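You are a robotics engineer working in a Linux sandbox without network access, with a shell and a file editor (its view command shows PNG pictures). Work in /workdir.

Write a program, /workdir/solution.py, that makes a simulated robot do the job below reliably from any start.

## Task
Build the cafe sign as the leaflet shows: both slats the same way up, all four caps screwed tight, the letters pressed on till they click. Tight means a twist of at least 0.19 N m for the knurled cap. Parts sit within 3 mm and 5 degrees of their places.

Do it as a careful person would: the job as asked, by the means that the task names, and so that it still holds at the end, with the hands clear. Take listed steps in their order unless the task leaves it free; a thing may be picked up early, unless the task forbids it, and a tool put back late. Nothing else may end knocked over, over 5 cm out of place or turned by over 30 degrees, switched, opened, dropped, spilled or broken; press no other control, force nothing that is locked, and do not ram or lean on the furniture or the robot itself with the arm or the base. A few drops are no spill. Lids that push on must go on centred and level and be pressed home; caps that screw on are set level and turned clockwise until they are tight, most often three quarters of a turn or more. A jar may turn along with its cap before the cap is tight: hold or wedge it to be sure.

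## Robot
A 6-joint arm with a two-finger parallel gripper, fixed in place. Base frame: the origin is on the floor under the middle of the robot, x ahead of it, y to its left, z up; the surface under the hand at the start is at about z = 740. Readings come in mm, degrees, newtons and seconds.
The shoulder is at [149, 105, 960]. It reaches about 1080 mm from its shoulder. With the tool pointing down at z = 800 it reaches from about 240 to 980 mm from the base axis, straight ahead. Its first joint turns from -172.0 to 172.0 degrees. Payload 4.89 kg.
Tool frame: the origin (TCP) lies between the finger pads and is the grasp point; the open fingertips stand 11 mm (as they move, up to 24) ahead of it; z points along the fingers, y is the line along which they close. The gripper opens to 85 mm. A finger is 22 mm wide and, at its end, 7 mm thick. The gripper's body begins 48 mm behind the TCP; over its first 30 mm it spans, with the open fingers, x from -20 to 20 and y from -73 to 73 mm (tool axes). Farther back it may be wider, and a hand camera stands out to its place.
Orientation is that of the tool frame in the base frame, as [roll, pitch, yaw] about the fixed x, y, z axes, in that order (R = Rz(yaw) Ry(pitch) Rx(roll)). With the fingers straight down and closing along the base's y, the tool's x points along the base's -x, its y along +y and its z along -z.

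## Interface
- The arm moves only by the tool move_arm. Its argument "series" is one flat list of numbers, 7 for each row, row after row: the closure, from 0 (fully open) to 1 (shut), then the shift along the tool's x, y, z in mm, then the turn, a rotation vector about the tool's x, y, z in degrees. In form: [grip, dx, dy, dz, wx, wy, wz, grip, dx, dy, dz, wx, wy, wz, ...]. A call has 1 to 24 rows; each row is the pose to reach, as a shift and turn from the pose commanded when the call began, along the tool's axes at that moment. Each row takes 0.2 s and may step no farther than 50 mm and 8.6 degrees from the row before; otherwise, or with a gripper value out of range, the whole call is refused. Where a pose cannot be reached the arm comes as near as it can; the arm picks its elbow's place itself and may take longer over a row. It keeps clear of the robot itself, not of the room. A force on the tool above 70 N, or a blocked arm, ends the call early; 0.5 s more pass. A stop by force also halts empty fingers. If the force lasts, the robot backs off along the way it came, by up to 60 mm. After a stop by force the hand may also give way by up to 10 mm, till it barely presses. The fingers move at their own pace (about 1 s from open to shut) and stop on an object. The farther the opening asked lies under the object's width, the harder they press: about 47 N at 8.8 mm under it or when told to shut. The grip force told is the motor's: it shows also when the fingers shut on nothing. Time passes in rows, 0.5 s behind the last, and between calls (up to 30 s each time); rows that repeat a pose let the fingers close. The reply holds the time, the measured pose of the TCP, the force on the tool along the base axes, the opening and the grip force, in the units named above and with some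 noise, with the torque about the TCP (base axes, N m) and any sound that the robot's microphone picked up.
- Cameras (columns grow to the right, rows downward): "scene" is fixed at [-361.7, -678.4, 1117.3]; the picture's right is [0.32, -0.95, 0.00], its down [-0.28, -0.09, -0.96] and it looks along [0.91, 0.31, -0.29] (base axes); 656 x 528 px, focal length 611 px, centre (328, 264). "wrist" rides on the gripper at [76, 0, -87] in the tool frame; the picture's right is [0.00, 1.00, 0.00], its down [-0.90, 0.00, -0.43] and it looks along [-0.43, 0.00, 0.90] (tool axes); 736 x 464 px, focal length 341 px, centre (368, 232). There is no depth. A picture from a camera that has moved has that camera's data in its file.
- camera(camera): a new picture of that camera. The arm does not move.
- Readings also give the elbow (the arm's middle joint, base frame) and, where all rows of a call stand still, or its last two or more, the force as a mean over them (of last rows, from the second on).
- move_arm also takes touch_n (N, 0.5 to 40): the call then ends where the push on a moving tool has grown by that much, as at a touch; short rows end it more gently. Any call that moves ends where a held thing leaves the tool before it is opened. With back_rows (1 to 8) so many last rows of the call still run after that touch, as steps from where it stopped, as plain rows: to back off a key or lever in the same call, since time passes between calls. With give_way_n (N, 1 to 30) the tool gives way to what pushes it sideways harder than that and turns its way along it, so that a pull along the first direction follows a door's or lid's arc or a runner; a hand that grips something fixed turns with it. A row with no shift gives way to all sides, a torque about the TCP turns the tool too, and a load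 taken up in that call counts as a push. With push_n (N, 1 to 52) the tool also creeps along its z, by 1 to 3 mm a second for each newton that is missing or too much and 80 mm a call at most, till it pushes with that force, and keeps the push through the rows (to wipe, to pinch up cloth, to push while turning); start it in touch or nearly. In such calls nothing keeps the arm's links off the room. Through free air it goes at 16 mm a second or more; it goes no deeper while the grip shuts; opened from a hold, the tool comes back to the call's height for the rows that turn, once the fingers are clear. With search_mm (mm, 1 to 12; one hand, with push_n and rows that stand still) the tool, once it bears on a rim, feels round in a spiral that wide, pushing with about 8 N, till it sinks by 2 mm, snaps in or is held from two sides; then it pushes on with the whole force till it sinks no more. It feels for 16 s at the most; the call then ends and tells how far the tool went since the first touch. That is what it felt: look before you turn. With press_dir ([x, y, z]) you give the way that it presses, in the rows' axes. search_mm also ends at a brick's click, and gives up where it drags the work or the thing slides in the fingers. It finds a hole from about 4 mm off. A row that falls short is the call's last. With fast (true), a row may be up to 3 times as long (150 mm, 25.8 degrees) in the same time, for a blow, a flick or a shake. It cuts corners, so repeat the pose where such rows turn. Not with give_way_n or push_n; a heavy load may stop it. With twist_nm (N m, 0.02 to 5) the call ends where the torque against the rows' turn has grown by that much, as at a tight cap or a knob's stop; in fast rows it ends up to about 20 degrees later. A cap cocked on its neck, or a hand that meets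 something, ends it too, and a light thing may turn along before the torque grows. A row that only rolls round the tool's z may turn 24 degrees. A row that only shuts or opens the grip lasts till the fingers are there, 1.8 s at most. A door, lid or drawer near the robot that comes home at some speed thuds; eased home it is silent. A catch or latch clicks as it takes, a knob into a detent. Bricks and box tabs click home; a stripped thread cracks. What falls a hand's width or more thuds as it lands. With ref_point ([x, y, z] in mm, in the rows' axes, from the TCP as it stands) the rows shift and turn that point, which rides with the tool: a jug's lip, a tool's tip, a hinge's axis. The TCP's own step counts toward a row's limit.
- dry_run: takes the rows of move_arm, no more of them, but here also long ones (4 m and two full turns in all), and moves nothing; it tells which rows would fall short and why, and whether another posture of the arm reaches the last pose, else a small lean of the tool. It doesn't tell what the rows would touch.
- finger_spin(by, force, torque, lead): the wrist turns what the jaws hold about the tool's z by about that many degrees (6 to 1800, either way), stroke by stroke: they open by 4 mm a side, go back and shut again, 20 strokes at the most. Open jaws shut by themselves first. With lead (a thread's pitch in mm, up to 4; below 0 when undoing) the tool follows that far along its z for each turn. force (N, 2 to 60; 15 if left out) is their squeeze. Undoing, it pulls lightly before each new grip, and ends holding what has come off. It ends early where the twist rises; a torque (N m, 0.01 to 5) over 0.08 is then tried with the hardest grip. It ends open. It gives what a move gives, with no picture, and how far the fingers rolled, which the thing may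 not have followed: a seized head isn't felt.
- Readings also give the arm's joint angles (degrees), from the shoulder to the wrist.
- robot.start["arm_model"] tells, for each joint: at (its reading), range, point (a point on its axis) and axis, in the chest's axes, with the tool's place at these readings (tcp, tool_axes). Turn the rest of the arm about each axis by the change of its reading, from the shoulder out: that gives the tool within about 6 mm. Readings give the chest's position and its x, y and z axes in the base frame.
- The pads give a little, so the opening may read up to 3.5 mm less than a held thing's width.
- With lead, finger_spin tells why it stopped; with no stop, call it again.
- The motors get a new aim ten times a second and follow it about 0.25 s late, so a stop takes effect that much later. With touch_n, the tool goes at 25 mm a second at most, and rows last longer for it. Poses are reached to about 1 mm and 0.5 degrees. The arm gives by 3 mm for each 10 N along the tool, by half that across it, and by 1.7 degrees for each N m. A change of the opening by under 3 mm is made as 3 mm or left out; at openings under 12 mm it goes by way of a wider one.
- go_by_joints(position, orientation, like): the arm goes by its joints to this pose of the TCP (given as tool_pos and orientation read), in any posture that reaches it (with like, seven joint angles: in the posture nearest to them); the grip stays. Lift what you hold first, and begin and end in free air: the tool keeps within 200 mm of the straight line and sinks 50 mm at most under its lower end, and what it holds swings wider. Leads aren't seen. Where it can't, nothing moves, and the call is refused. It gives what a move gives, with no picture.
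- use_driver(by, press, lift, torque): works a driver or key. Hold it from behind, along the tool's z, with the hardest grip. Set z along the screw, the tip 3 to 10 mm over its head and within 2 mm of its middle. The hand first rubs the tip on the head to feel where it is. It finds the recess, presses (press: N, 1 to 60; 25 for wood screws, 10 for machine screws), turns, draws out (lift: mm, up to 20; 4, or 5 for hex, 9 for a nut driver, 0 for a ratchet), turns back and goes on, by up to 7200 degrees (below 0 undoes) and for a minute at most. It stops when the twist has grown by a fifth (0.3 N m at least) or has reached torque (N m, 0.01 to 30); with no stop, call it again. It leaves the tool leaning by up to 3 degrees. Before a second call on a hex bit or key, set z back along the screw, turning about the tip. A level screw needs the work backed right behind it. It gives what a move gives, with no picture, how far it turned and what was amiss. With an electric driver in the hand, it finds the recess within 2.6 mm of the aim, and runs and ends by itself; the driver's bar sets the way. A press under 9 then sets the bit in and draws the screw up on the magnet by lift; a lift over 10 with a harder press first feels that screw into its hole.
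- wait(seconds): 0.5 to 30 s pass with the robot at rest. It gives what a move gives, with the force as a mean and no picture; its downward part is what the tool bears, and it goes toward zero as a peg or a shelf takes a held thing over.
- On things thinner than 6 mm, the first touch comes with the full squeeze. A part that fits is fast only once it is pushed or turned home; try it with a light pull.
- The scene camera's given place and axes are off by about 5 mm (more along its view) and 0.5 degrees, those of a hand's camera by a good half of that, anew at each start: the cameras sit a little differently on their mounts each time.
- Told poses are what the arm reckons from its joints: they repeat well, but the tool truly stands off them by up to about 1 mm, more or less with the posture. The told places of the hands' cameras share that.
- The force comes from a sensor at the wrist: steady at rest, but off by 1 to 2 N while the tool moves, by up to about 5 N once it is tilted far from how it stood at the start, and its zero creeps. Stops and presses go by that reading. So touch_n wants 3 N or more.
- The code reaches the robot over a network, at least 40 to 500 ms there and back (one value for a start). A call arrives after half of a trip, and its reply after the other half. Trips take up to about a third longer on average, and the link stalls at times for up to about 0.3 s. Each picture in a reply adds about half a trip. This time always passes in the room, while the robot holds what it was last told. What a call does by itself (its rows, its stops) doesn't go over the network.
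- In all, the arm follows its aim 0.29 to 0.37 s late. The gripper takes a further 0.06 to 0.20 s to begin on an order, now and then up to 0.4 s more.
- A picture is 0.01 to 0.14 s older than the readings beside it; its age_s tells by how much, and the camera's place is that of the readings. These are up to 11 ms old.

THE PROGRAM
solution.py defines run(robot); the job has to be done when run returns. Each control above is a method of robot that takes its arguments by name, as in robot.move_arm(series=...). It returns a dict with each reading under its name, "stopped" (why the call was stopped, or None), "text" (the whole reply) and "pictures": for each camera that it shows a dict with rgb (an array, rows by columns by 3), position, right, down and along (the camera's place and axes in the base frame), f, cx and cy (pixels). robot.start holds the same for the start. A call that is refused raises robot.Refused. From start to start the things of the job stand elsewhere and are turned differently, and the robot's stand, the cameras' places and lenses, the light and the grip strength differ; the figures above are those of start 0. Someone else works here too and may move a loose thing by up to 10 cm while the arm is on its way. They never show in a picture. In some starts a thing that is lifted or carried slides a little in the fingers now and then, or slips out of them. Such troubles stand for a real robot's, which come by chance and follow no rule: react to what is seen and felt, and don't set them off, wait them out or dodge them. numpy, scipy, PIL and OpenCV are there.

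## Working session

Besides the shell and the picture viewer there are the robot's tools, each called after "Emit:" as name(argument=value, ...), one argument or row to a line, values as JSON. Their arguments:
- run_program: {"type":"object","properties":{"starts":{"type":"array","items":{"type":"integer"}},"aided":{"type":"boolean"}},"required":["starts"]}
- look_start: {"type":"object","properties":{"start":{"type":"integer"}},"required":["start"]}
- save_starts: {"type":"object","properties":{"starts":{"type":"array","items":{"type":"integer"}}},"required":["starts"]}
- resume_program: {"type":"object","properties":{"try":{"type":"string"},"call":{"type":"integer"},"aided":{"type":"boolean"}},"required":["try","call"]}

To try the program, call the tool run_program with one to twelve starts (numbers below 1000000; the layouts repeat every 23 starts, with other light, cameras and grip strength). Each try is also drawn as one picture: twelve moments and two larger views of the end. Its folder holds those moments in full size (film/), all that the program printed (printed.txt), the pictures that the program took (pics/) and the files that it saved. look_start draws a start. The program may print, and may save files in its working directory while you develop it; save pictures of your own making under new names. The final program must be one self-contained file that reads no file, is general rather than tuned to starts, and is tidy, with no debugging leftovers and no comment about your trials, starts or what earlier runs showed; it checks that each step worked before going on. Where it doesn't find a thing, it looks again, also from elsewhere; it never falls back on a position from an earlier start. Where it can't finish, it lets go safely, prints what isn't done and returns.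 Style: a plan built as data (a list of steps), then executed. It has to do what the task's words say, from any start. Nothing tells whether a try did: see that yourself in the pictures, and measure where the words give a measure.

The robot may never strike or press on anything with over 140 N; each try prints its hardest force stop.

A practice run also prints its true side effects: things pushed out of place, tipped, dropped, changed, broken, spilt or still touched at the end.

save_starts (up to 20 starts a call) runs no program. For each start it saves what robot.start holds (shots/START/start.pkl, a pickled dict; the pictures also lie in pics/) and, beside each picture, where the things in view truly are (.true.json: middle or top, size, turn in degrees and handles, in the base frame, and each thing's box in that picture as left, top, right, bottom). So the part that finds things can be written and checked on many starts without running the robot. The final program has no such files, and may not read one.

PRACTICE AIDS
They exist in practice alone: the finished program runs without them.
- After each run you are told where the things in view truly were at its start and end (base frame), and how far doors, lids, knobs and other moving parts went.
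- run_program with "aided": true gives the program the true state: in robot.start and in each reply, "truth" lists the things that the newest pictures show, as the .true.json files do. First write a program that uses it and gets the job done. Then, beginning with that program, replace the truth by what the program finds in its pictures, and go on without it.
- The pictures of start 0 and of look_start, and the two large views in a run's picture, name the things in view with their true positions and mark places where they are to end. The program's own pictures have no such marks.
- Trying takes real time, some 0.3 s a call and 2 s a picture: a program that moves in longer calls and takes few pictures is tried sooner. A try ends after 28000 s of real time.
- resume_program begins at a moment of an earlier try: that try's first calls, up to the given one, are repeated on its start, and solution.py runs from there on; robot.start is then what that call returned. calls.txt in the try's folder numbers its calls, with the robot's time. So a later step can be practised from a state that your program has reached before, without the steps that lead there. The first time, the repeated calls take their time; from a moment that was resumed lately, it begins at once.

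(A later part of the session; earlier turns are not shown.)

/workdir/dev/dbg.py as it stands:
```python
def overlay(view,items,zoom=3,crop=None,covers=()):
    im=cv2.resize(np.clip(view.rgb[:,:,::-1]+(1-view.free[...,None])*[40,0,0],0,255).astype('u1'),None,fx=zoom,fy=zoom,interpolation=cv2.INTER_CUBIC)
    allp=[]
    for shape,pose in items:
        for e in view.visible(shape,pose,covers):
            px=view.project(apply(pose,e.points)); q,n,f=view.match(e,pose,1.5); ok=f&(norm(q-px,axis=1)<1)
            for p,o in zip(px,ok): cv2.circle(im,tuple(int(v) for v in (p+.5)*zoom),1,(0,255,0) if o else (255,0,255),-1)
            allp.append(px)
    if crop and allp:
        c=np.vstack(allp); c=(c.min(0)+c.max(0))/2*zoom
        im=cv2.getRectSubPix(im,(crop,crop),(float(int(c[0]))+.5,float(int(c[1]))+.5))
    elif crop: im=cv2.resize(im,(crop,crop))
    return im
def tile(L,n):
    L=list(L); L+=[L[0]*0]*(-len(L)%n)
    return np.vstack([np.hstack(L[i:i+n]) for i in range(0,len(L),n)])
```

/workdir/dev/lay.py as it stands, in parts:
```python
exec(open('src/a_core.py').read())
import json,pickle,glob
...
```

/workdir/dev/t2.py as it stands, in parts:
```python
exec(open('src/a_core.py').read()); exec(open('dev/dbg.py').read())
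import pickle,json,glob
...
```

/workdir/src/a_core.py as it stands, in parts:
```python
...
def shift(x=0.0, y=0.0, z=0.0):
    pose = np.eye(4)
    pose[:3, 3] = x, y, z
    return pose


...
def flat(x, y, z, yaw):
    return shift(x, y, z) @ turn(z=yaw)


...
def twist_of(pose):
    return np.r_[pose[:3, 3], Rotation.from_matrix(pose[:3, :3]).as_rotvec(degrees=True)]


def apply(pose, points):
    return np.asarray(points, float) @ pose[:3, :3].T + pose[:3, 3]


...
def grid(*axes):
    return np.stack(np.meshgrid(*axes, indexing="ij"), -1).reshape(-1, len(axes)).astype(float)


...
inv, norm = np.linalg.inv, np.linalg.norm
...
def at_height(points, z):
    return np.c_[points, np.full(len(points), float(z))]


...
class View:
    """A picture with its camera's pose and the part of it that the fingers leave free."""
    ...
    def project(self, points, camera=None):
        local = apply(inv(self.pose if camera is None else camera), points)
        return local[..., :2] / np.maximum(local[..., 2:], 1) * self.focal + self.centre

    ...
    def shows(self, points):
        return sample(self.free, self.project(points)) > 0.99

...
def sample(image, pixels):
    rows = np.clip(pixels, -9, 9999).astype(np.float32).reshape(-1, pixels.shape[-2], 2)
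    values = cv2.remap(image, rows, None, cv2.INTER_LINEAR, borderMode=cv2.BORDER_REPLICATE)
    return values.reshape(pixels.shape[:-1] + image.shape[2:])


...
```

Emit:
run_program(
  starts=[1,2,4,5,8,9,10,14,17,19,21,22],
  aided=true,
)

```text
start 1: the program ran to its end; ended at 121 s after 88 calls; force stops 0; side effects: none; picture: runs/014_start1/film.png
truly, at the start (base frame, mm): sign backboard middle [309.0, 597.0, 766.0], turned -128.0 degrees; sign spacer middle [791.0, 340.0, 750.0], turned 160.0 degrees; sign spacer middle [553.0, 343.0, 750.0], turned 95.0 degrees; sign spacer middle [697.0, 267.0, 750.0], turned -15.0 degrees; sign spacer middle [611.0, 549.0, 750.0], turned -72.0 degrees; teal arrow slat middle [158.0, 870.0, 758.0], turned 43.0 degrees; white letter slat middle [237.0, 814.0, 761.0], turned 42.0 degrees; knurled cap middle [464.0, 434.0, 748.0], turned 79.0 degrees; knurled cap middle [409.0, 304.0, 748.0], turned 129.0 degrees; knurled cap middle [455.0, 373.0, 748.0], turned -28.0 degrees; knurled cap middle [551.0, 414.0, 748.0], turned -49.0 degrees; raised f letter middle [771.0, 579.0, 747.0], turned -120.0 degrees; raised e letter middle [732.0, 385.0, 747.0], turned -58.0 degrees; raised c letter middle [794.0, 410.0, 747.0], turned -45.0 degrees; raised a letter middle [639.0, 463.0, 747.0], turned 147.0 degrees
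truly, at the end (base frame, mm): sign backboard middle [309.0, 597.0, 766.0], turned -128.0 degrees; sign spacer middle [791.0, 340.0, 750.0], turned 160.0 degrees; sign spacer middle [553.0, 343.0, 750.0], turned 95.0 degrees; sign spacer middle [697.0, 267.0, 750.0], turned -15.0 degrees; sign spacer middle [611.0, 549.0, 750.0], turned -72.0 degrees; teal arrow slat middle [158.0, 870.0, 758.0], turned 43.0 degrees; white letter slat middle [237.0, 814.0, 761.0], turned 42.0 degrees; knurled cap middle [464.0, 434.0, 748.0], turned 79.0 degrees; knurled cap middle [409.0, 304.0, 748.0], turned 129.0 degrees; knurled cap middle [455.0, 373.0, 748.0], turned -28.0 degrees; knurled cap middle [551.0, 414.0, 748.0], turned -49.0 degrees; raised f letter middle [771.0, 579.0, 747.0], turned -120.0 degrees; raised e letter middle [732.0, 385.0, 747.0], turned -58.0 degrees; raised c letter middle [794.0, 410.0, 747.0], turned -45.0 degrees; raised a letter middle [639.0, 463.0, 747.0], turned 147.0 degrees

start 2: the program ran to its end; ended at 151 s after 89 calls; force stops 0; side effects: none; picture: runs/014_start2/film.png
truly, at the start (base frame, mm): sign backboard middle [588.0, 699.0, 766.0], turned 124.0 degrees; sign spacer middle [674.0, 482.0, 750.0], turned -150.0 degrees; sign spacer middle [806.0, 553.0, 750.0], turned 126.0 degrees; sign spacer middle [908.0, 351.0, 750.0], turned -173.0 degrees; sign spacer middle [643.0, 245.0, 750.0], turned -22.0 degrees; teal arrow slat middle [294.0, 866.0, 758.0], turned 44.0 degrees; white letter slat middle [352.0, 807.0, 761.0], turned 48.0 degrees; knurled cap middle [915.0, 249.0, 748.0], turned -55.0 degrees; knurled cap middle [796.0, 494.0, 748.0], turned -37.0 degrees; knurled cap middle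 [797.0, 288.0, 748.0], turned 15.0 degrees; knurled cap middle [802.0, 435.0, 748.0], turned 118.0 degrees; raised f letter middle [915.0, 537.0, 747.0], turned 66.0 degrees; raised e letter middle [471.0, 483.0, 747.0], turned 100.0 degrees; raised c letter middle [609.0, 412.0, 747.0], turned -161.0 degrees; raised a letter middle [817.0, 356.0, 747.0], turned -42.0 degrees
truly, at the end (base frame, mm): sign backboard middle [588.0, 699.0, 766.0], turned 124.0 degrees; sign spacer middle [674.0, 482.0, 750.0], turned -150.0 degrees; sign spacer middle [806.0, 553.0, 750.0], turned 126.0 degrees; sign spacer middle [908.0, 351.0, 750.0], turned -173.0 degrees; sign spacer middle [643.0, 245.0, 750.0], turned -22.0 degrees; teal arrow slat middle [294.0, 866.0, 758.0], turned 44.0 degrees; white letter slat middle [352.0, 807.0, 761.0], turned 48.0 degrees; knurled cap middle [915.0, 249.0, 748.0], turned -55.0 degrees; knurled cap middle [796.0, 494.0, 748.0], turned -37.0 degrees; knurled cap middle [797.0, 288.0, 748.0], turned 15.0 degrees; knurled cap middle [802.0, 435.0, 748.0], turned 118.0 degrees; raised f letter middle [915.0, 537.0, 747.0], turned 66.0 degrees; raised e letter middle [471.0, 483.0, 747.0], turned 100.0 degrees; raised c letter middle [609.0, 412.0, 747.0], turned -161.0 degrees; raised a letter middle [817.0, 356.0, 747.0], turned -42.0 degrees

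start 4: the program ran to its end; ended at 163 s after 88 calls; force stops 0; side effects: none; picture: runs/014_start4/film.png
truly, at the start (base frame, mm): sign backboard middle [517.0, 677.0, 766.0], turned -55.0 degrees; sign spacer middle [451.0, 411.0, 750.0], turned -156.0 degrees; sign spacer middle [824.0, 301.0, 750.0], turned -95.0 degrees; sign spacer middle [856.0, 337.0, 750.0], turned -138.0 degrees; sign spacer middle [356.0, 557.0, 750.0], turned 141.0 degrees; teal arrow slat middle [245.0, 891.0, 758.0], turned 46.0 degrees; white letter slat middle [325.0, 845.0, 761.0], turned 41.0 degrees; knurled cap middle [656.0, 427.0, 748.0], turned -68.0 degrees; knurled cap middle [715.0, 267.0, 748.0], turned 99.0 degrees; knurled cap middle [732.0, 348.0, 748.0], turned 123.0 degrees; knurled cap middle [882.0, 505.0, 748.0], turned 177.0 degrees; raised f letter middle [471.0, 255.0, 747.0], turned 126.0 degrees; raised e letter middle [375.0, 381.0, 747.0], turned -21.0 degrees; raised c letter middle [804.0, 389.0, 747.0], turned -121.0 degrees; raised a letter middle [742.0, 477.0, 747.0], turned -128.0 degrees
truly, at the end (base frame, mm): sign backboard middle [517.0, 677.0, 766.0], turned -55.0 degrees; sign spacer middle [451.0, 411.0, 750.0], turned -156.0 degrees; sign spacer middle [824.0, 301.0, 750.0], turned -95.0 degrees; sign spacer middle [856.0, 337.0, 750.0], turned -138.0 degrees; sign spacer middle [356.0, 557.0, 750.0], turned 141.0 degrees; teal arrow slat middle [245.0, 891.0, 758.0], turned 46.0 degrees; white letter slat middle [325.0, 845.0, 761.0], turned 41.0 degrees; knurled cap middle [656.0, 427.0, 748.0], turned -68.0 degrees; knurled cap middle [715.0, 267.0, 748.0], turned 99.0 degrees; knurled cap middle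 [732.0, 348.0, 748.0], turned 123.0 degrees; knurled cap middle [882.0, 505.0, 748.0], turned 177.0 degrees; raised f letter middle [471.0, 255.0, 747.0], turned 126.0 degrees; raised e letter middle [375.0, 381.0, 747.0], turned -21.0 degrees; raised c letter middle [804.0, 389.0, 747.0], turned -121.0 degrees; raised a letter middle [742.0, 477.0, 747.0], turned -128.0 degrees

start 5: the program ran to its end; ended at 155 s after 88 calls; force stops 0; side effects: none; picture: runs/014_start5/film.png
truly, at the start (base frame, mm): sign backboard middle [599.0, 202.0, 766.0], turned -9.0 degrees; sign spacer middle [555.0, -285.0, 750.0], turned 44.0 degrees; sign spacer middle [868.0, 88.0, 750.0], turned -124.0 degrees; sign spacer middle [923.0, 9.0, 750.0], turned -170.0 degrees; sign spacer middle [608.0, 33.0, 750.0], turned 62.0 degrees; teal arrow slat middle [701.0, 546.0, 758.0], turned -3.0 degrees; white letter slat middle [725.0, 460.0, 761.0], turned -2.0 degrees; knurled cap middle [690.0, -143.0, 748.0], turned -9.0 degrees; knurled cap middle [516.0, 2.0, 748.0], turned 114.0 degrees; knurled cap middle [640.0, -54.0, 748.0], turned 4.0 degrees; knurled cap middle [953.0, -39.0, 748.0], turned -21.0 degrees; raised f letter middle [670.0, 47.0, 747.0], turned 87.0 degrees; raised e letter middle [744.0, -66.0, 747.0], turned 153.0 degrees; raised c letter middle [800.0, 49.0, 747.0], turned -138.0 degrees; raised a letter middle [522.0, -185.0, 747.0], turned 95.0 degrees
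truly, at the end (base frame, mm): sign backboard middle [599.0, 202.0, 766.0], turned -9.0 degrees; sign spacer middle [555.0, -285.0, 750.0], turned 44.0 degrees; sign spacer middle [868.0, 88.0, 750.0], turned -124.0 degrees; sign spacer middle [923.0, 9.0, 750.0], turned -170.0 degrees; sign spacer middle [608.0, 33.0, 750.0], turned 62.0 degrees; teal arrow slat middle [701.0, 546.0, 758.0], turned -3.0 degrees; white letter slat middle [725.0, 460.0, 761.0], turned -2.0 degrees; knurled cap middle [690.0, -143.0, 748.0], turned -9.0 degrees; knurled cap middle [516.0, 2.0, 748.0], turned 114.0 degrees; knurled cap middle [640.0, -54.0, 748.0], turned 4.0 degrees; knurled cap middle [953.0, -39.0, 748.0], turned -21.0 degrees; raised f letter middle [670.0, 47.0, 747.0], turned 87.0 degrees; raised e letter middle [744.0, -66.0, 747.0], turned 153.0 degrees; raised c letter middle [800.0, 49.0, 747.0], turned -138.0 degrees; raised a letter middle [522.0, -185.0, 747.0], turned 95.0 degrees; sign leaflet middle [1015.0, 281.0, 873.0], turned -87.0 degrees

start 8: the program ran to its end; ended at 149 s after 88 calls; force stops 0; side effects: none; picture: runs/014_start8/film.png
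truly, at the start (base frame, mm): sign backboard middle [549.0, 552.0, 766.0], turned -46.0 degrees; sign spacer middle [890.0, 407.0, 750.0], turned -101.0 degrees; sign spacer middle [736.0, 232.0, 750.0], turned -76.0 degrees; sign spacer middle [937.0, 253.0, 750.0], turned -167.0 degrees; sign spacer middle [524.0, 306.0, 750.0], turned 42.0 degrees; teal arrow slat middle [318.0, 813.0, 758.0], turned 45.0 degrees; white letter slat middle [390.0, 780.0, 761.0], turned 48.0 degrees; knurled cap middle [763.0, 427.0, 748.0], turned 137.0 degrees; knurled cap middle [666.0, 231.0, 748.0], turned -112.0 degrees; knurled cap middle [822.0, 274.0, 748.0], turned 21.0 degrees; knurled cap middle [758.0, 192.0, 748.0], turned 122.0 degrees; raised f letter middle [811.0, 387.0, 747.0], turned -170.0 degrees; raised e letter middle [475.0, 405.0, 747.0], turned -122.0 degrees; raised c letter middle [654.0, 625.0, 747.0], turned 134.0 degrees; raised a letter middle [474.0, 276.0, 747.0], turned -18.0 degrees
truly, at the end (base frame, mm): sign backboard middle [549.0, 552.0, 766.0], turned -46.0 degrees; sign spacer middle [890.0, 407.0, 750.0], turned -101.0 degrees; sign spacer middle [736.0, 232.0, 750.0], turned -76.0 degrees; sign spacer middle [937.0, 253.0, 750.0], turned -167.0 degrees; sign spacer middle [524.0, 306.0, 750.0], turned 42.0 degrees; teal arrow slat middle [318.0, 813.0, 758.0], turned 45.0 degrees; white letter slat middle [390.0, 780.0, 761.0], turned 48.0 degrees; knurled cap middle [763.0, 427.0, 748.0], turned 137.0 degrees; knurled cap middle [666.0, 231.0, 748.0], turned -112.0 degrees; knurled cap middle [822.0, 274.0, 748.0], turned 21.0 degrees; knurled cap middle [758.0, 192.0, 748.0], turned 122.0 degrees; raised f letter middle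 [811.0, 387.0, 747.0], turned -170.0 degrees; raised e letter middle [475.0, 405.0, 747.0], turned -122.0 degrees; raised c letter middle [654.0, 625.0, 747.0], turned 134.0 degrees; raised a letter middle [474.0, 276.0, 747.0], turned -18.0 degrees

start 9: the program ran to its end; ended at 135 s after 88 calls; force stops 0; side effects: none; picture: runs/014_start9/film.png
truly, at the start (base frame, mm): sign backboard middle [403.0, 627.0, 766.0], turned -136.0 degrees; sign spacer middle [694.0, 272.0, 750.0], turned 155.0 degrees; sign spacer middle [627.0, 705.0, 750.0], turned 20.0 degrees; sign spacer middle [564.0, 513.0, 750.0], turned 114.0 degrees; sign spacer middle [590.0, 449.0, 750.0], turned 139.0 degrees; teal arrow slat middle [320.0, 946.0, 758.0], turned 42.0 degrees; white letter slat middle [365.0, 878.0, 761.0], turned 44.0 degrees; knurled cap middle [408.0, 468.0, 748.0], turned -138.0 degrees; knurled cap middle [816.0, 273.0, 748.0], turned -114.0 degrees; knurled cap middle [855.0, 329.0, 748.0], turned -7.0 degrees; knurled cap middle [472.0, 447.0, 748.0], turned -109.0 degrees; raised f letter middle [845.0, 605.0, 747.0], turned -140.0 degrees; raised e letter middle [803.0, 521.0, 747.0], turned -8.0 degrees; raised c letter middle [733.0, 376.0, 747.0], turned 132.0 degrees; raised a letter middle [650.0, 359.0, 747.0], turned 123.0 degrees
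truly, at the end (base frame, mm): sign backboard middle [403.0, 627.0, 766.0], turned -136.0 degrees; sign spacer middle [694.0, 272.0, 750.0], turned 155.0 degrees; sign spacer middle [627.0, 705.0, 750.0], turned 20.0 degrees; sign spacer middle [564.0, 513.0, 750.0], turned 114.0 degrees; sign spacer middle [590.0, 449.0, 750.0], turned 139.0 degrees; teal arrow slat middle [320.0, 946.0, 758.0], turned 42.0 degrees; white letter slat middle [365.0, 878.0, 761.0], turned 44.0 degrees; knurled cap middle [408.0, 468.0, 748.0], turned -138.0 degrees; knurled cap middle [816.0, 273.0, 748.0], turned -114.0 degrees; knurled cap middle [855.0, 329.0, 748.0], turned -7.0 degrees; knurled cap middle [472.0, 447.0, 748.0], turned -109.0 degrees; raised f letter middle [845.0, 605.0, 747.0], turned -140.0 degrees; raised e letter middle [803.0, 521.0, 747.0], turned -8.0 degrees; raised c letter middle [733.0, 376.0, 747.0], turned 132.0 degrees; raised a letter middle [650.0, 359.0, 747.0], turned 123.0 degrees

start 10: the program ran to its end; ended at 122 s after 88 calls; force stops 0; side effects: none; picture: runs/014_start10/film.png
truly, at the start (base frame, mm): sign backboard middle [360.0, 486.0, 766.0], turned -152.0 degrees; sign spacer middle [571.0, 623.0, 750.0], turned -14.0 degrees; sign spacer middle [621.0, 345.0, 750.0], turned -77.0 degrees; sign spacer middle [489.0, 319.0, 750.0], turned 78.0 degrees; sign spacer middle [561.0, 319.0, 750.0], turned 87.0 degrees; teal arrow slat middle [224.0, 830.0, 758.0], turned 42.0 degrees; white letter slat middle [267.0, 762.0, 761.0], turned 44.0 degrees; knurled cap middle [473.0, 241.0, 748.0], turned 156.0 degrees; knurled cap middle [676.0, 158.0, 748.0], turned -123.0 degrees; knurled cap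 middle [702.0, 269.0, 748.0], turned -177.0 degrees; knurled cap middle [509.0, 399.0, 748.0], turned -109.0 degrees; raised f letter middle [417.0, 193.0, 747.0], turned -35.0 degrees; raised e letter middle [616.0, 276.0, 747.0], turned -32.0 degrees; raised c letter middle [632.0, 553.0, 747.0], turned 65.0 degrees; raised a letter middle [731.0, 562.0, 747.0], turned -162.0 degrees
truly, at the end (base frame, mm): sign backboard middle [360.0, 486.0, 766.0], turned -152.0 degrees; sign spacer middle [571.0, 623.0, 750.0], turned -14.0 degrees; sign spacer middle [621.0, 345.0, 750.0], turned -77.0 degrees; sign spacer middle [489.0, 319.0, 750.0], turned 78.0 degrees; sign spacer middle [561.0, 319.0, 750.0], turned 87.0 degrees; teal arrow slat middle [224.0, 830.0, 758.0], turned 42.0 degrees; white letter slat middle [267.0, 762.0, 761.0], turned 44.0 degrees; knurled cap middle [473.0, 241.0, 748.0], turned 156.0 degrees; knurled cap middle [676.0, 158.0, 748.0], turned -123.0 degrees; knurled cap middle [702.0, 269.0, 748.0], turned -177.0 degrees; knurled cap middle [509.0, 399.0, 748.0], turned -109.0 degrees; raised f letter middle [417.0, 193.0, 747.0], turned -35.0 degrees; raised e letter middle [616.0, 276.0, 747.0], turned -32.0 degrees; raised c letter middle [632.0, 553.0, 747.0], turned 65.0 degrees; raised a letter middle [731.0, 562.0, 747.0], turned -162.0 degrees; sign leaflet middle [590.0, 874.0, 873.0], turned -42.0 degrees

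start 14: the program ran to its end; ended at 124 s after 88 calls; force stops 0; side effects: none; picture: runs/014_start14/film.png
truly, at the start (base frame, mm): sign backboard middle [527.0, 607.0, 766.0], turned -61.0 degrees; sign spacer middle [855.0, 318.0, 750.0], turned 156.0 degrees; sign spacer middle [757.0, 195.0, 750.0], turned 162.0 degrees; sign spacer middle [699.0, 406.0, 750.0], turned 170.0 degrees; sign spacer middle [737.0, 502.0, 750.0], turned -73.0 degrees; teal arrow slat middle [281.0, 844.0, 758.0], turned 46.0 degrees; white letter slat middle [323.0, 771.0, 761.0], turned 41.0 degrees; knurled cap middle [341.0, 507.0, 748.0], turned -71.0 degrees; knurled cap middle [484.0, 289.0, 748.0], turned -153.0 degrees; knurled cap middle [806.0, 548.0, 748.0], turned -61.0 degrees; knurled cap middle [710.0, 267.0, 748.0], turned 24.0 degrees; raised f letter middle [638.0, 297.0, 747.0], turned -73.0 degrees; raised e letter middle [924.0, 442.0, 747.0], turned -157.0 degrees; raised c letter middle [432.0, 403.0, 747.0], turned -7.0 degrees; raised a letter middle [760.0, 349.0, 747.0], turned -52.0 degrees
truly, at the end (base frame, mm): sign backboard middle [527.0, 607.0, 766.0], turned -61.0 degrees; sign spacer middle [855.0, 318.0, 750.0], turned 156.0 degrees; sign spacer middle [757.0, 195.0, 750.0], turned 162.0 degrees; sign spacer middle [699.0, 406.0, 750.0], turned 170.0 degrees; sign spacer middle [737.0, 502.0, 750.0], turned -73.0 degrees; teal arrow slat middle [281.0, 844.0, 758.0], turned 46.0 degrees; white letter slat middle [323.0, 771.0, 761.0], turned 41.0 degrees; knurled cap middle [341.0, 507.0, 748.0], turned -71.0 degrees; knurled cap middle [484.0, 289.0, 748.0], turned -153.0 degrees; knurled cap middle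 [806.0, 548.0, 748.0], turned -61.0 degrees; knurled cap middle [710.0, 267.0, 748.0], turned 24.0 degrees; raised f letter middle [638.0, 297.0, 747.0], turned -73.0 degrees; raised e letter middle [924.0, 442.0, 747.0], turned -157.0 degrees; raised c letter middle [432.0, 403.0, 747.0], turned -7.0 degrees; raised a letter middle [760.0, 349.0, 747.0], turned -52.0 degrees

start 17: the program ran to its end; ended at 157 s after 88 calls; force stops 0; side effects: none; picture: runs/014_start17/film.png
truly, at the start (base frame, mm): sign backboard middle [509.0, 527.0, 766.0], turned -41.0 degrees; sign spacer middle [514.0, 161.0, 750.0], turned -70.0 degrees; sign spacer middle [608.0, 123.0, 750.0], turned -119.0 degrees; sign spacer middle [687.0, 346.0, 750.0], turned 20.0 degrees; sign spacer middle [622.0, 289.0, 750.0], turned -19.0 degrees; teal arrow slat middle [315.0, 810.0, 758.0], turned 41.0 degrees; white letter slat middle [402.0, 764.0, 761.0], turned 45.0 degrees; knurled cap middle [792.0, 204.0, 748.0], turned -120.0 degrees; knurled cap middle [726.0, 314.0, 748.0], turned 158.0 degrees; knurled cap middle [548.0, 201.0, 748.0], turned 129.0 degrees; knurled cap middle [913.0, 307.0, 748.0], turned 44.0 degrees; raised f letter middle [720.0, 525.0, 747.0], turned 6.0 degrees; raised e letter middle [804.0, 509.0, 747.0], turned 147.0 degrees; raised c letter middle [604.0, 671.0, 747.0], turned -27.0 degrees; raised a letter middle [903.0, 436.0, 747.0], turned -88.0 degrees
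truly, at the end (base frame, mm): sign backboard middle [509.0, 527.0, 766.0], turned -41.0 degrees; sign spacer middle [514.0, 161.0, 750.0], turned -70.0 degrees; sign spacer middle [608.0, 123.0, 750.0], turned -119.0 degrees; sign spacer middle [687.0, 346.0, 750.0], turned 20.0 degrees; sign spacer middle [622.0, 289.0, 750.0], turned -19.0 degrees; teal arrow slat middle [315.0, 810.0, 758.0], turned 41.0 degrees; white letter slat middle [402.0, 764.0, 761.0], turned 45.0 degrees; knurled cap middle [792.0, 204.0, 748.0], turned -120.0 degrees; knurled cap middle [726.0, 314.0, 748.0], turned 158.0 degrees; knurled cap middle [548.0, 201.0, 748.0], turned 129.0 degrees; knurled cap middle [913.0, 307.0, 748.0], turned 44.0 degrees; raised f letter middle [720.0, 525.0, 747.0], turned 6.0 degrees; raised e letter middle [804.0, 509.0, 747.0], turned 147.0 degrees; raised c letter middle [604.0, 671.0, 747.0], turned -27.0 degrees; raised a letter middle [903.0, 436.0, 747.0], turned -88.0 degrees

start 19: the program ran to its end; ended at 152 s after 88 calls; force stops 0; side effects: none; picture: runs/014_start19/film.png
truly, at the start (base frame, mm): sign backboard middle [390.0, 511.0, 766.0], turned -132.0 degrees; sign spacer middle [696.0, 588.0, 750.0], turned 103.0 degrees; sign spacer middle [666.0, 328.0, 750.0], turned -119.0 degrees; sign spacer middle [622.0, 377.0, 750.0], turned -156.0 degrees; sign spacer middle [943.0, 566.0, 750.0], turned -127.0 degrees; teal arrow slat middle [340.0, 824.0, 758.0], turned 46.0 degrees; white letter slat middle [388.0, 747.0, 761.0], turned 42.0 degrees; knurled cap middle [810.0, 131.0, 748.0], turned 177.0 degrees; knurled cap middle [609.0, 247.0, 748.0], turned 30.0 degrees; knurled cap middle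 [737.0, 338.0, 748.0], turned 137.0 degrees; knurled cap middle [639.0, 424.0, 748.0], turned 30.0 degrees; raised f letter middle [586.0, 334.0, 747.0], turned -118.0 degrees; raised e letter middle [740.0, 420.0, 747.0], turned 154.0 degrees; raised c letter middle [607.0, 700.0, 747.0], turned 11.0 degrees; raised a letter middle [789.0, 527.0, 747.0], turned 6.0 degrees
truly, at the end (base frame, mm): sign backboard middle [390.0, 511.0, 766.0], turned -132.0 degrees; sign spacer middle [696.0, 588.0, 750.0], turned 103.0 degrees; sign spacer middle [666.0, 328.0, 750.0], turned -119.0 degrees; sign spacer middle [622.0, 377.0, 750.0], turned -156.0 degrees; sign spacer middle [943.0, 566.0, 750.0], turned -127.0 degrees; teal arrow slat middle [340.0, 824.0, 758.0], turned 46.0 degrees; white letter slat middle [388.0, 747.0, 761.0], turned 42.0 degrees; knurled cap middle [810.0, 131.0, 748.0], turned 177.0 degrees; knurled cap middle [609.0, 247.0, 748.0], turned 30.0 degrees; knurled cap middle [737.0, 338.0, 748.0], turned 137.0 degrees; knurled cap middle [639.0, 424.0, 748.0], turned 30.0 degrees; raised f letter middle [586.0, 334.0, 747.0], turned -118.0 degrees; raised e letter middle [740.0, 420.0, 747.0], turned 154.0 degrees; raised c letter middle [607.0, 700.0, 747.0], turned 11.0 degrees; raised a letter middle [789.0, 527.0, 747.0], turned 6.0 degrees; sign leaflet middle [752.0, 809.0, 873.0], turned -54.0 degrees

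start 21: the program ran to its end; ended at 140 s after 88 calls; force stops 0; side effects: none; picture: runs/014_start21/film.png
truly, at the start (base frame, mm): sign backboard middle [565.0, 470.0, 766.0], turned -143.0 degrees; sign spacer middle [817.0, 309.0, 750.0], turned 32.0 degrees; sign spacer middle [703.0, 40.0, 750.0], turned -116.0 degrees; sign spacer middle [593.0, 289.0, 750.0], turned -10.0 degrees; sign spacer middle [721.0, 315.0, 750.0], turned 136.0 degrees; teal arrow slat middle [359.0, 771.0, 758.0], turned 43.0 degrees; white letter slat middle [417.0, 714.0, 761.0], turned 45.0 degrees; knurled cap middle [930.0, 159.0, 748.0], turned 142.0 degrees; knurled cap middle [438.0, 284.0, 748.0], turned -77.0 degrees; knurled cap middle [751.0, 218.0, 748.0], turned 110.0 degrees; knurled cap middle [606.0, 61.0, 748.0], turned 45.0 degrees; raised f letter middle [883.0, 127.0, 747.0], turned -114.0 degrees; raised e letter middle [604.0, 198.0, 747.0], turned 18.0 degrees; raised c letter middle [1028.0, 380.0, 747.0], turned -159.0 degrees; raised a letter middle [842.0, 178.0, 747.0], turned -35.0 degrees
truly, at the end (base frame, mm): sign backboard middle [565.0, 470.0, 766.0], turned -143.0 degrees; sign spacer middle [817.0, 309.0, 750.0], turned 32.0 degrees; sign spacer middle [703.0, 40.0, 750.0], turned -116.0 degrees; sign spacer middle [593.0, 289.0, 750.0], turned -10.0 degrees; sign spacer middle [721.0, 315.0, 750.0], turned 136.0 degrees; teal arrow slat middle [359.0, 771.0, 758.0], turned 43.0 degrees; white letter slat middle [417.0, 714.0, 761.0], turned 45.0 degrees; knurled cap middle [930.0, 159.0, 748.0], turned 142.0 degrees; knurled cap middle [438.0, 284.0, 748.0], turned -77.0 degrees; knurled cap middle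 [751.0, 218.0, 748.0], turned 110.0 degrees; knurled cap middle [606.0, 61.0, 748.0], turned 45.0 degrees; raised f letter middle [883.0, 127.0, 747.0], turned -114.0 degrees; raised e letter middle [604.0, 198.0, 747.0], turned 18.0 degrees; raised c letter middle [1028.0, 380.0, 747.0], turned -159.0 degrees; raised a letter middle [842.0, 178.0, 747.0], turned -35.0 degrees

start 22: the program ran to its end; ended at 135 s after 88 calls; force stops 0; side effects: none; picture: runs/014_start22/film.png
truly, at the start (base frame, mm): sign backboard middle [466.0, 608.0, 766.0], turned -45.0 degrees; sign spacer middle [372.0, 516.0, 750.0], turned 52.0 degrees; sign spacer middle [691.0, 223.0, 750.0], turned 62.0 degrees; sign spacer middle [516.0, 726.0, 750.0], turned 162.0 degrees; sign spacer middle [644.0, 498.0, 750.0], turned 115.0 degrees; teal arrow slat middle [247.0, 884.0, 758.0], turned 45.0 degrees; white letter slat middle [301.0, 842.0, 761.0], turned 45.0 degrees; knurled cap middle [705.0, 542.0, 748.0], turned 131.0 degrees; knurled cap middle [711.0, 96.0, 748.0], turned 16.0 degrees; knurled cap middle [794.0, 414.0, 748.0], turned 150.0 degrees; knurled cap middle [708.0, 379.0, 748.0], turned 116.0 degrees; raised f letter middle [594.0, 399.0, 747.0], turned 37.0 degrees; raised e letter middle [666.0, 314.0, 747.0], turned 111.0 degrees; raised c letter middle [772.0, 587.0, 747.0], turned -18.0 degrees; raised a letter middle [600.0, 705.0, 747.0], turned -13.0 degrees
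truly, at the end (base frame, mm): sign backboard middle [466.0, 608.0, 766.0], turned -45.0 degrees; sign spacer middle [372.0, 516.0, 750.0], turned 52.0 degrees; sign spacer middle [691.0, 223.0, 750.0], turned 62.0 degrees; sign spacer middle [516.0, 726.0, 750.0], turned 162.0 degrees; sign spacer middle [644.0, 498.0, 750.0], turned 115.0 degrees; teal arrow slat middle [247.0, 884.0, 758.0], turned 45.0 degrees; white letter slat middle [301.0, 842.0, 761.0], turned 45.0 degrees; knurled cap middle [705.0, 542.0, 748.0], turned 131.0 degrees; knurled cap middle [711.0, 96.0, 748.0], turned 16.0 degrees; knurled cap middle [794.0, 414.0, 748.0], turned 150.0 degrees; knurled cap middle [708.0, 379.0, 748.0], turned 116.0 degrees; raised f letter middle [594.0, 399.0, 747.0], turned 37.0 degrees; raised e letter middle [666.0, 314.0, 747.0], turned 111.0 degrees; raised c letter middle [772.0, 587.0, 747.0], turned -18.0 degrees; raised a letter middle [600.0, 705.0, 747.0], turned -13.0 degrees
```

```bash
cd /workdir; cat > dev/data.py <<'E'
import pickle,glob,time,sys
np.set_printoptions(suppress=True,precision=2,linewidth=200)
FILES={int(f.split('start')[1].split('/')[0]):f for f in sorted(glob.glob('runs/*/data.pkl'))}
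def load(s):
    d=pickle.load(open(FILES[s],'rb'))
    for v in d['views']: v['pic']['rgb']=cv2.imdecode(v['pic']['png'],1)
    return d
E
cat > dev/t4.py <<'E'
for f in ('src/a_core.py','dev/dbg.py','dev/data.py'): exec(open(f).read())
L=[]
for s in sorted(FILES):
    d=load(s); v=d['views'][4]; im=v['pic']['rgb'][:,:,::-1].copy(); cv2.putText(im,str(s),(5,30),0,1,(0,255,255),2); L.append(cv2.resize(im,None,fx=.66,fy=.66,interpolation=cv2.INTER_AREA))
cv2.imwrite('dev/a.jpg',tile(L,4))
E
python3 dev/t4.py
```

```text
(no output)
```

View /workdir/dev/a.jpg

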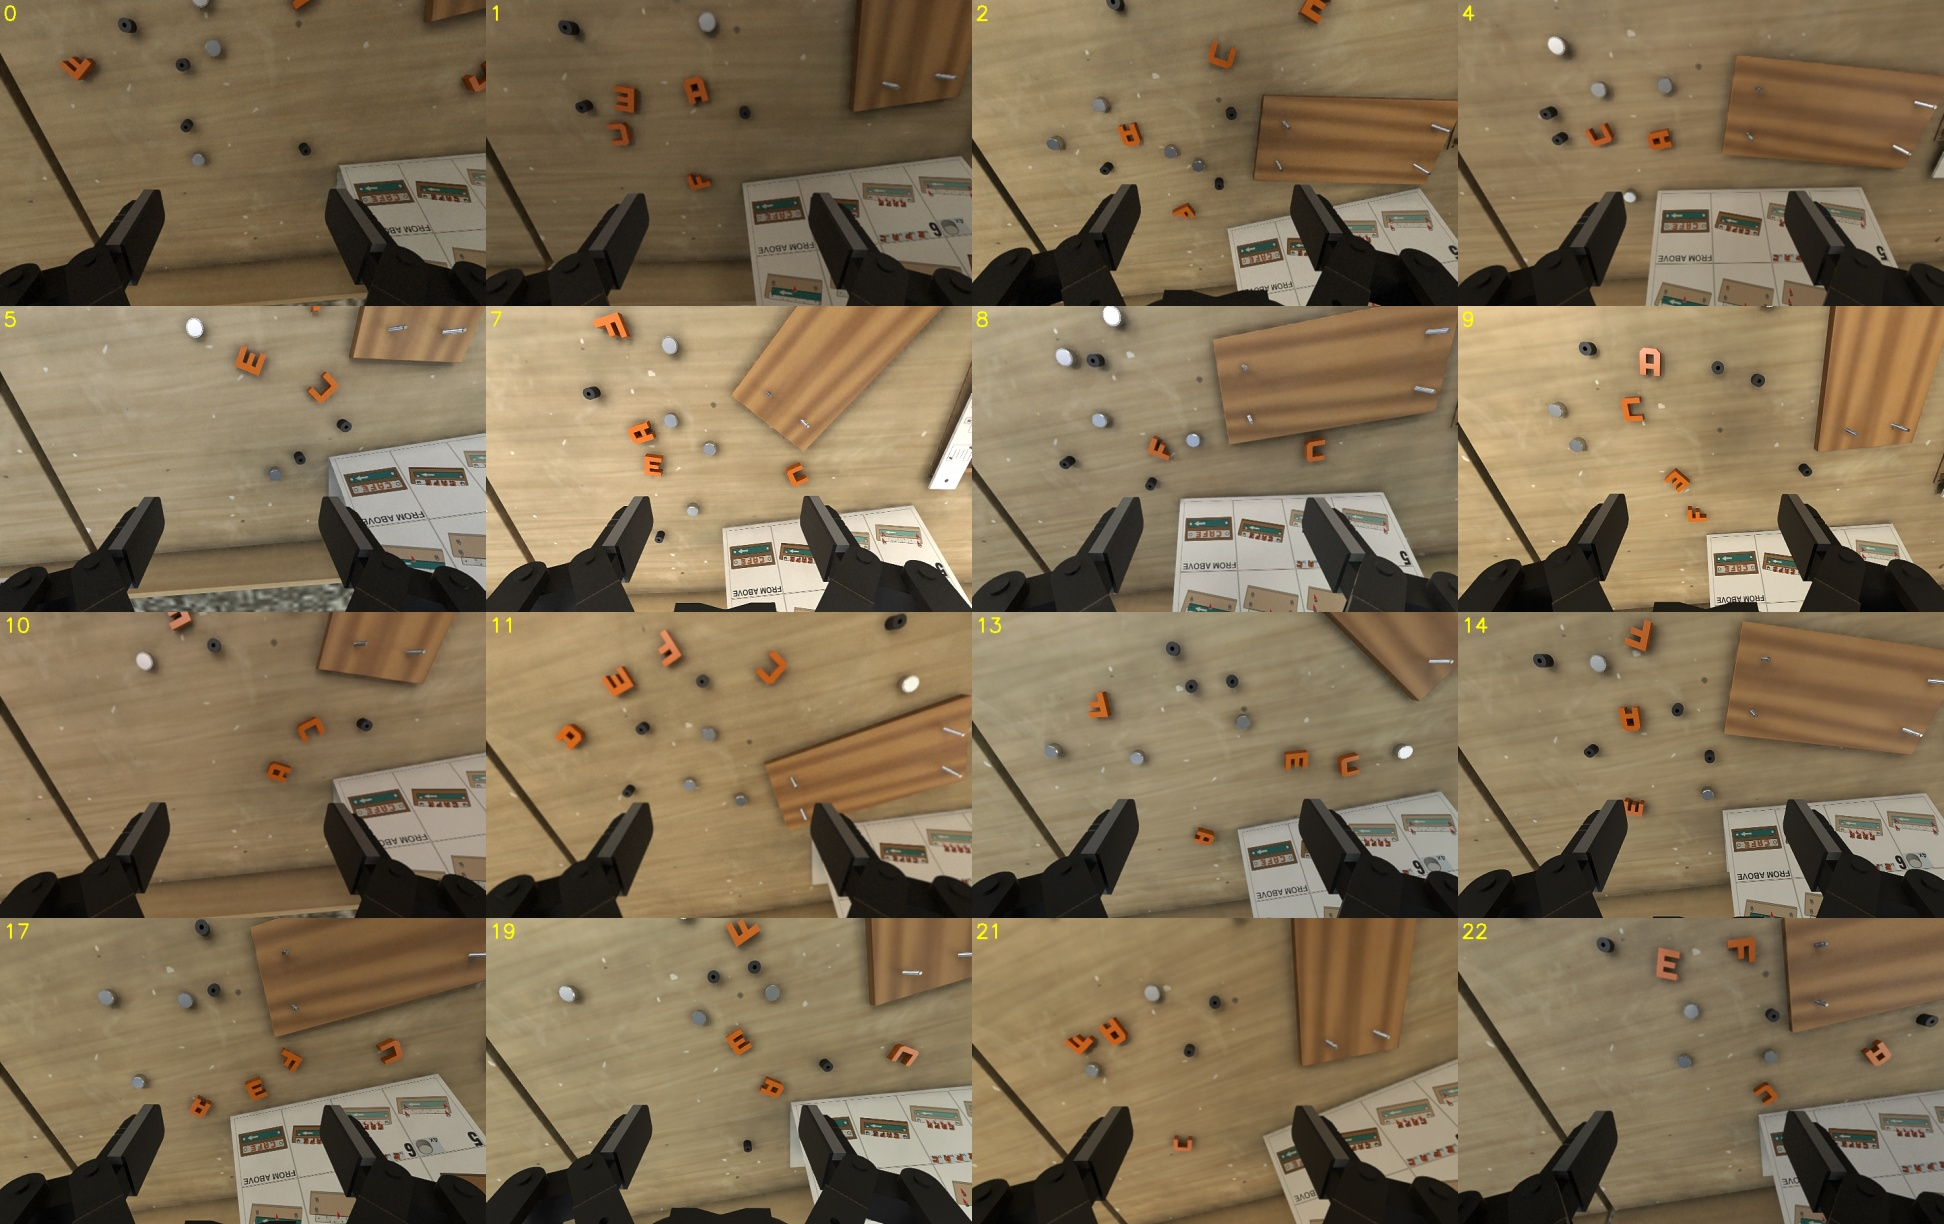

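```bash
cd /workdir; cat >> dev/data.py <<'E'
def nominal(v):
    p=v['pic']; R=np.c_[p['right'],p['down'],p['along']]
    return shift(*R.T@v['tool'][:3,:3]@[76.4,0,-87.4])
def kind(n): return 'spacer' if 'spacer' in n else 'cap' if 'knurled' in n else n.split()[1].upper() if 'raised' in n else 'teal slat' if 'teal' in n else 'white slat' if 'white' in n else 'board' if 'backboard' in n else 'leaflet' if 'leaflet' in n else n
def truths(T): return [(kind(t['name']),flat(*t['centre'][:2],t['foot_top_z'][0]-740,t['yaw'])) for t in T]
E
cat > dev/t4.py <<'E'
for f in ('src/a_core.py','dev/dbg.py','dev/data.py'): exec(open(f).read())
S={}
for s in sorted(FILES):
    d=load(s); T=truths(d['things']); V=[View(v['pic'],nominal(v),1.,v['tool'],v['width']) for v in d['views']]
    med=np.array([np.median(v.rgb[v.free>0],0) for v in V]); tab=np.median(med[7:14],0)
    f=lambda c:np.array([np.log(c[0]/c[1]),np.log(c[2]/c[0]),np.log(c[1])])
    print(s,tab,f(tab)[:2],'spread',np.ptp([f(m) for m in med[:14]],0), 'cam off',twist_of(inv(d['views'][0]['tool'])@View(d['views'][0]['pic']).told)[:3],V[0].focal,V[0].rgb.shape)
    for v in V:
        for k,p in T:
            pts={'spacer':[(6,0,20),(-6,0,20),(0,6,20),(0,-6,20)],'cap':[(0,0,16),(4,0,16),(-4,0,16)],'board':at_height(grid([-100,0,100],[-60,-20,0,20,60]),18),'white slat':[(x,0,5) for x in(-115,-50,0,50,115)],'teal slat':[(x,21,5) for x in(-115,-50,0,50,115)],'leaflet':[(x,-93,7) for x in(-150,-50,50,150)]}.get(k,[(-11,y,15) for y in(-8,0,8)])
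            P=apply(p,pts)
            if v.shows(P).all() and norm(P[0]-v.eye)<520: S.setdefault('letter' if len(k)==1 else k,[]).append(f(np.median(sample(v.rgb,v.project(P)),0)/tab+.1))
for k,x in S.items(): print(k,len(x),np.percentile(x,[0,3,50,97,100],axis=0).T.round(2).tolist())
E
python3 dev/t4.py
```

```text
0 [121. 103.  74.] [ 0.16 -0.49] spread [0.04 0.09 0.35] cam off [ 76.96  -1.96 -87.67] 341.2 (464, 736, 3)
1 [99. 83. 60.] [ 0.18 -0.5 ] spread [0.03 0.07 0.34] cam off [ 78.13   0.32 -87.64] 341.2 (464, 736, 3)
2 [135. 116.  84.] [ 0.15 -0.47] spread [0.1  0.16 0.35] cam off [ 76.82   1.06 -87.34] 341.2 (464, 736, 3)
4 [133. 114.  83.] [ 0.15 -0.47] spread [0.05 0.06 0.27] cam off [ 75.75  -1.68 -87.64] 341.2 (464, 736, 3)
5 [156. 139. 113.] [ 0.12 -0.32] spread [0.03 0.05 0.28] cam off [ 77.71  -0.03 -87.06] 341.2 (464, 736, 3)
7 [192. 168. 127.] [ 0.13 -0.41] spread [0.05 0.12 0.22] cam off [ 76.91   0.87 -87.06] 341.2 (464, 736, 3)
8 [144. 129. 102.] [ 0.11 -0.34] spread [0.09 0.14 0.32] cam off [ 75.41  -0.74 -87.34] 341.2 (464, 736, 3)
9 [179. 154. 111.] [ 0.15 -0.48] spread [0.07 0.11 0.34] cam off [ 75.86  -1.4  -87.34] 341.2 (464, 736, 3)
10 [138. 116.  85.] [ 0.17 -0.48] spread [0.04 0.09 0.16] cam off [ 75.52   1.28 -87.64] 341.2 (464, 736, 3)
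11 [165. 139.  98.] [ 0.17 -0.52] spread [0.1  0.19 0.32] cam off [ 78.15  -0.05 -87.4 ] 341.2 (464, 736, 3)
13 [132. 119.  94.] [ 0.1  -0.34] spread [0.05 0.09 0.34] cam off [ 75.71   1.76 -87.54] 341.2 (464, 736, 3)
14 [140. 121.  90.] [ 0.15 -0.44] spread [0.11 0.16 0.16] cam off [ 75.26   0.9  -87.4 ] 341.2 (464, 736, 3)
17 [129. 113.  82.] [ 0.13 -0.45] spread [0.08 0.12 0.25] cam off [ 77.81   0.26 -87.47] 341.2 (464, 736, 3)
19 [145. 130.  97.] [ 0.11 -0.4 ] spread [0.09 0.15 0.21] cam off [ 74.94   0.35 -87.33] 341.2 (464, 736, 3)
21 [122. 101.  69.] [ 0.19 -0.57] spread [0.07 0.08 0.24] cam off [ 77.33   0.77 -87.2 ] 341.2 (464, 736, 3)
22 [119. 106.  82.] [ 0.12 -0.37] spread [0.04 0.07 0.2 ] cam off [ 74.95  -1.56 -87.53] 341.2 (464, 736, 3)
board 31 [[0.11, 0.11, 0.13, 0.16, 0.18], [-0.32, -0.32, -0.25, -0.2, -0.19], [-0.31, -0.23, -0.13, -0.04, -0.02]]
letter 623 [[-0.02, 0.25, 0.49, 0.55, 0.72], [-2.02, -1.65, -1.15, -0.27, 0.11], [-1.28, -0.5, -0.17, 0.17, 0.42]]
spacer 686 [[-0.16, -0.13, -0.1, -0.02, 0.03], [-0.14, 0.11, 0.31, 0.39, 0.42], [-1.32, -1.12, -0.74, -0.24, 0.23]]
cap 693 [[-0.28, -0.19, -0.14, -0.09, 0.02], [-0.0, 0.28, 0.4, 0.53, 0.57], [-1.0, -0.35, 0.13, 0.81, 1.02]]
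white slat 47 [[-0.14, -0.14, -0.12, -0.11, -0.1], [0.31, 0.31, 0.33, 0.38, 0.38], [0.17, 0.24, 0.45, 0.59, 0.63]]
teal slat 54 [[-1.16, -1.13, -0.94, -0.36, -0.11], [0.11, 0.51, 1.15, 1.34, 1.38], [-0.42, -0.4, -0.13, 0.03, 0.06]]
leaflet 9 [[-0.11, -0.11, -0.08, -0.07, -0.07], [0.22, 0.22, 0.26, 0.29, 0.3], [0.17, 0.17, 0.3, 0.38, 0.39]]
```

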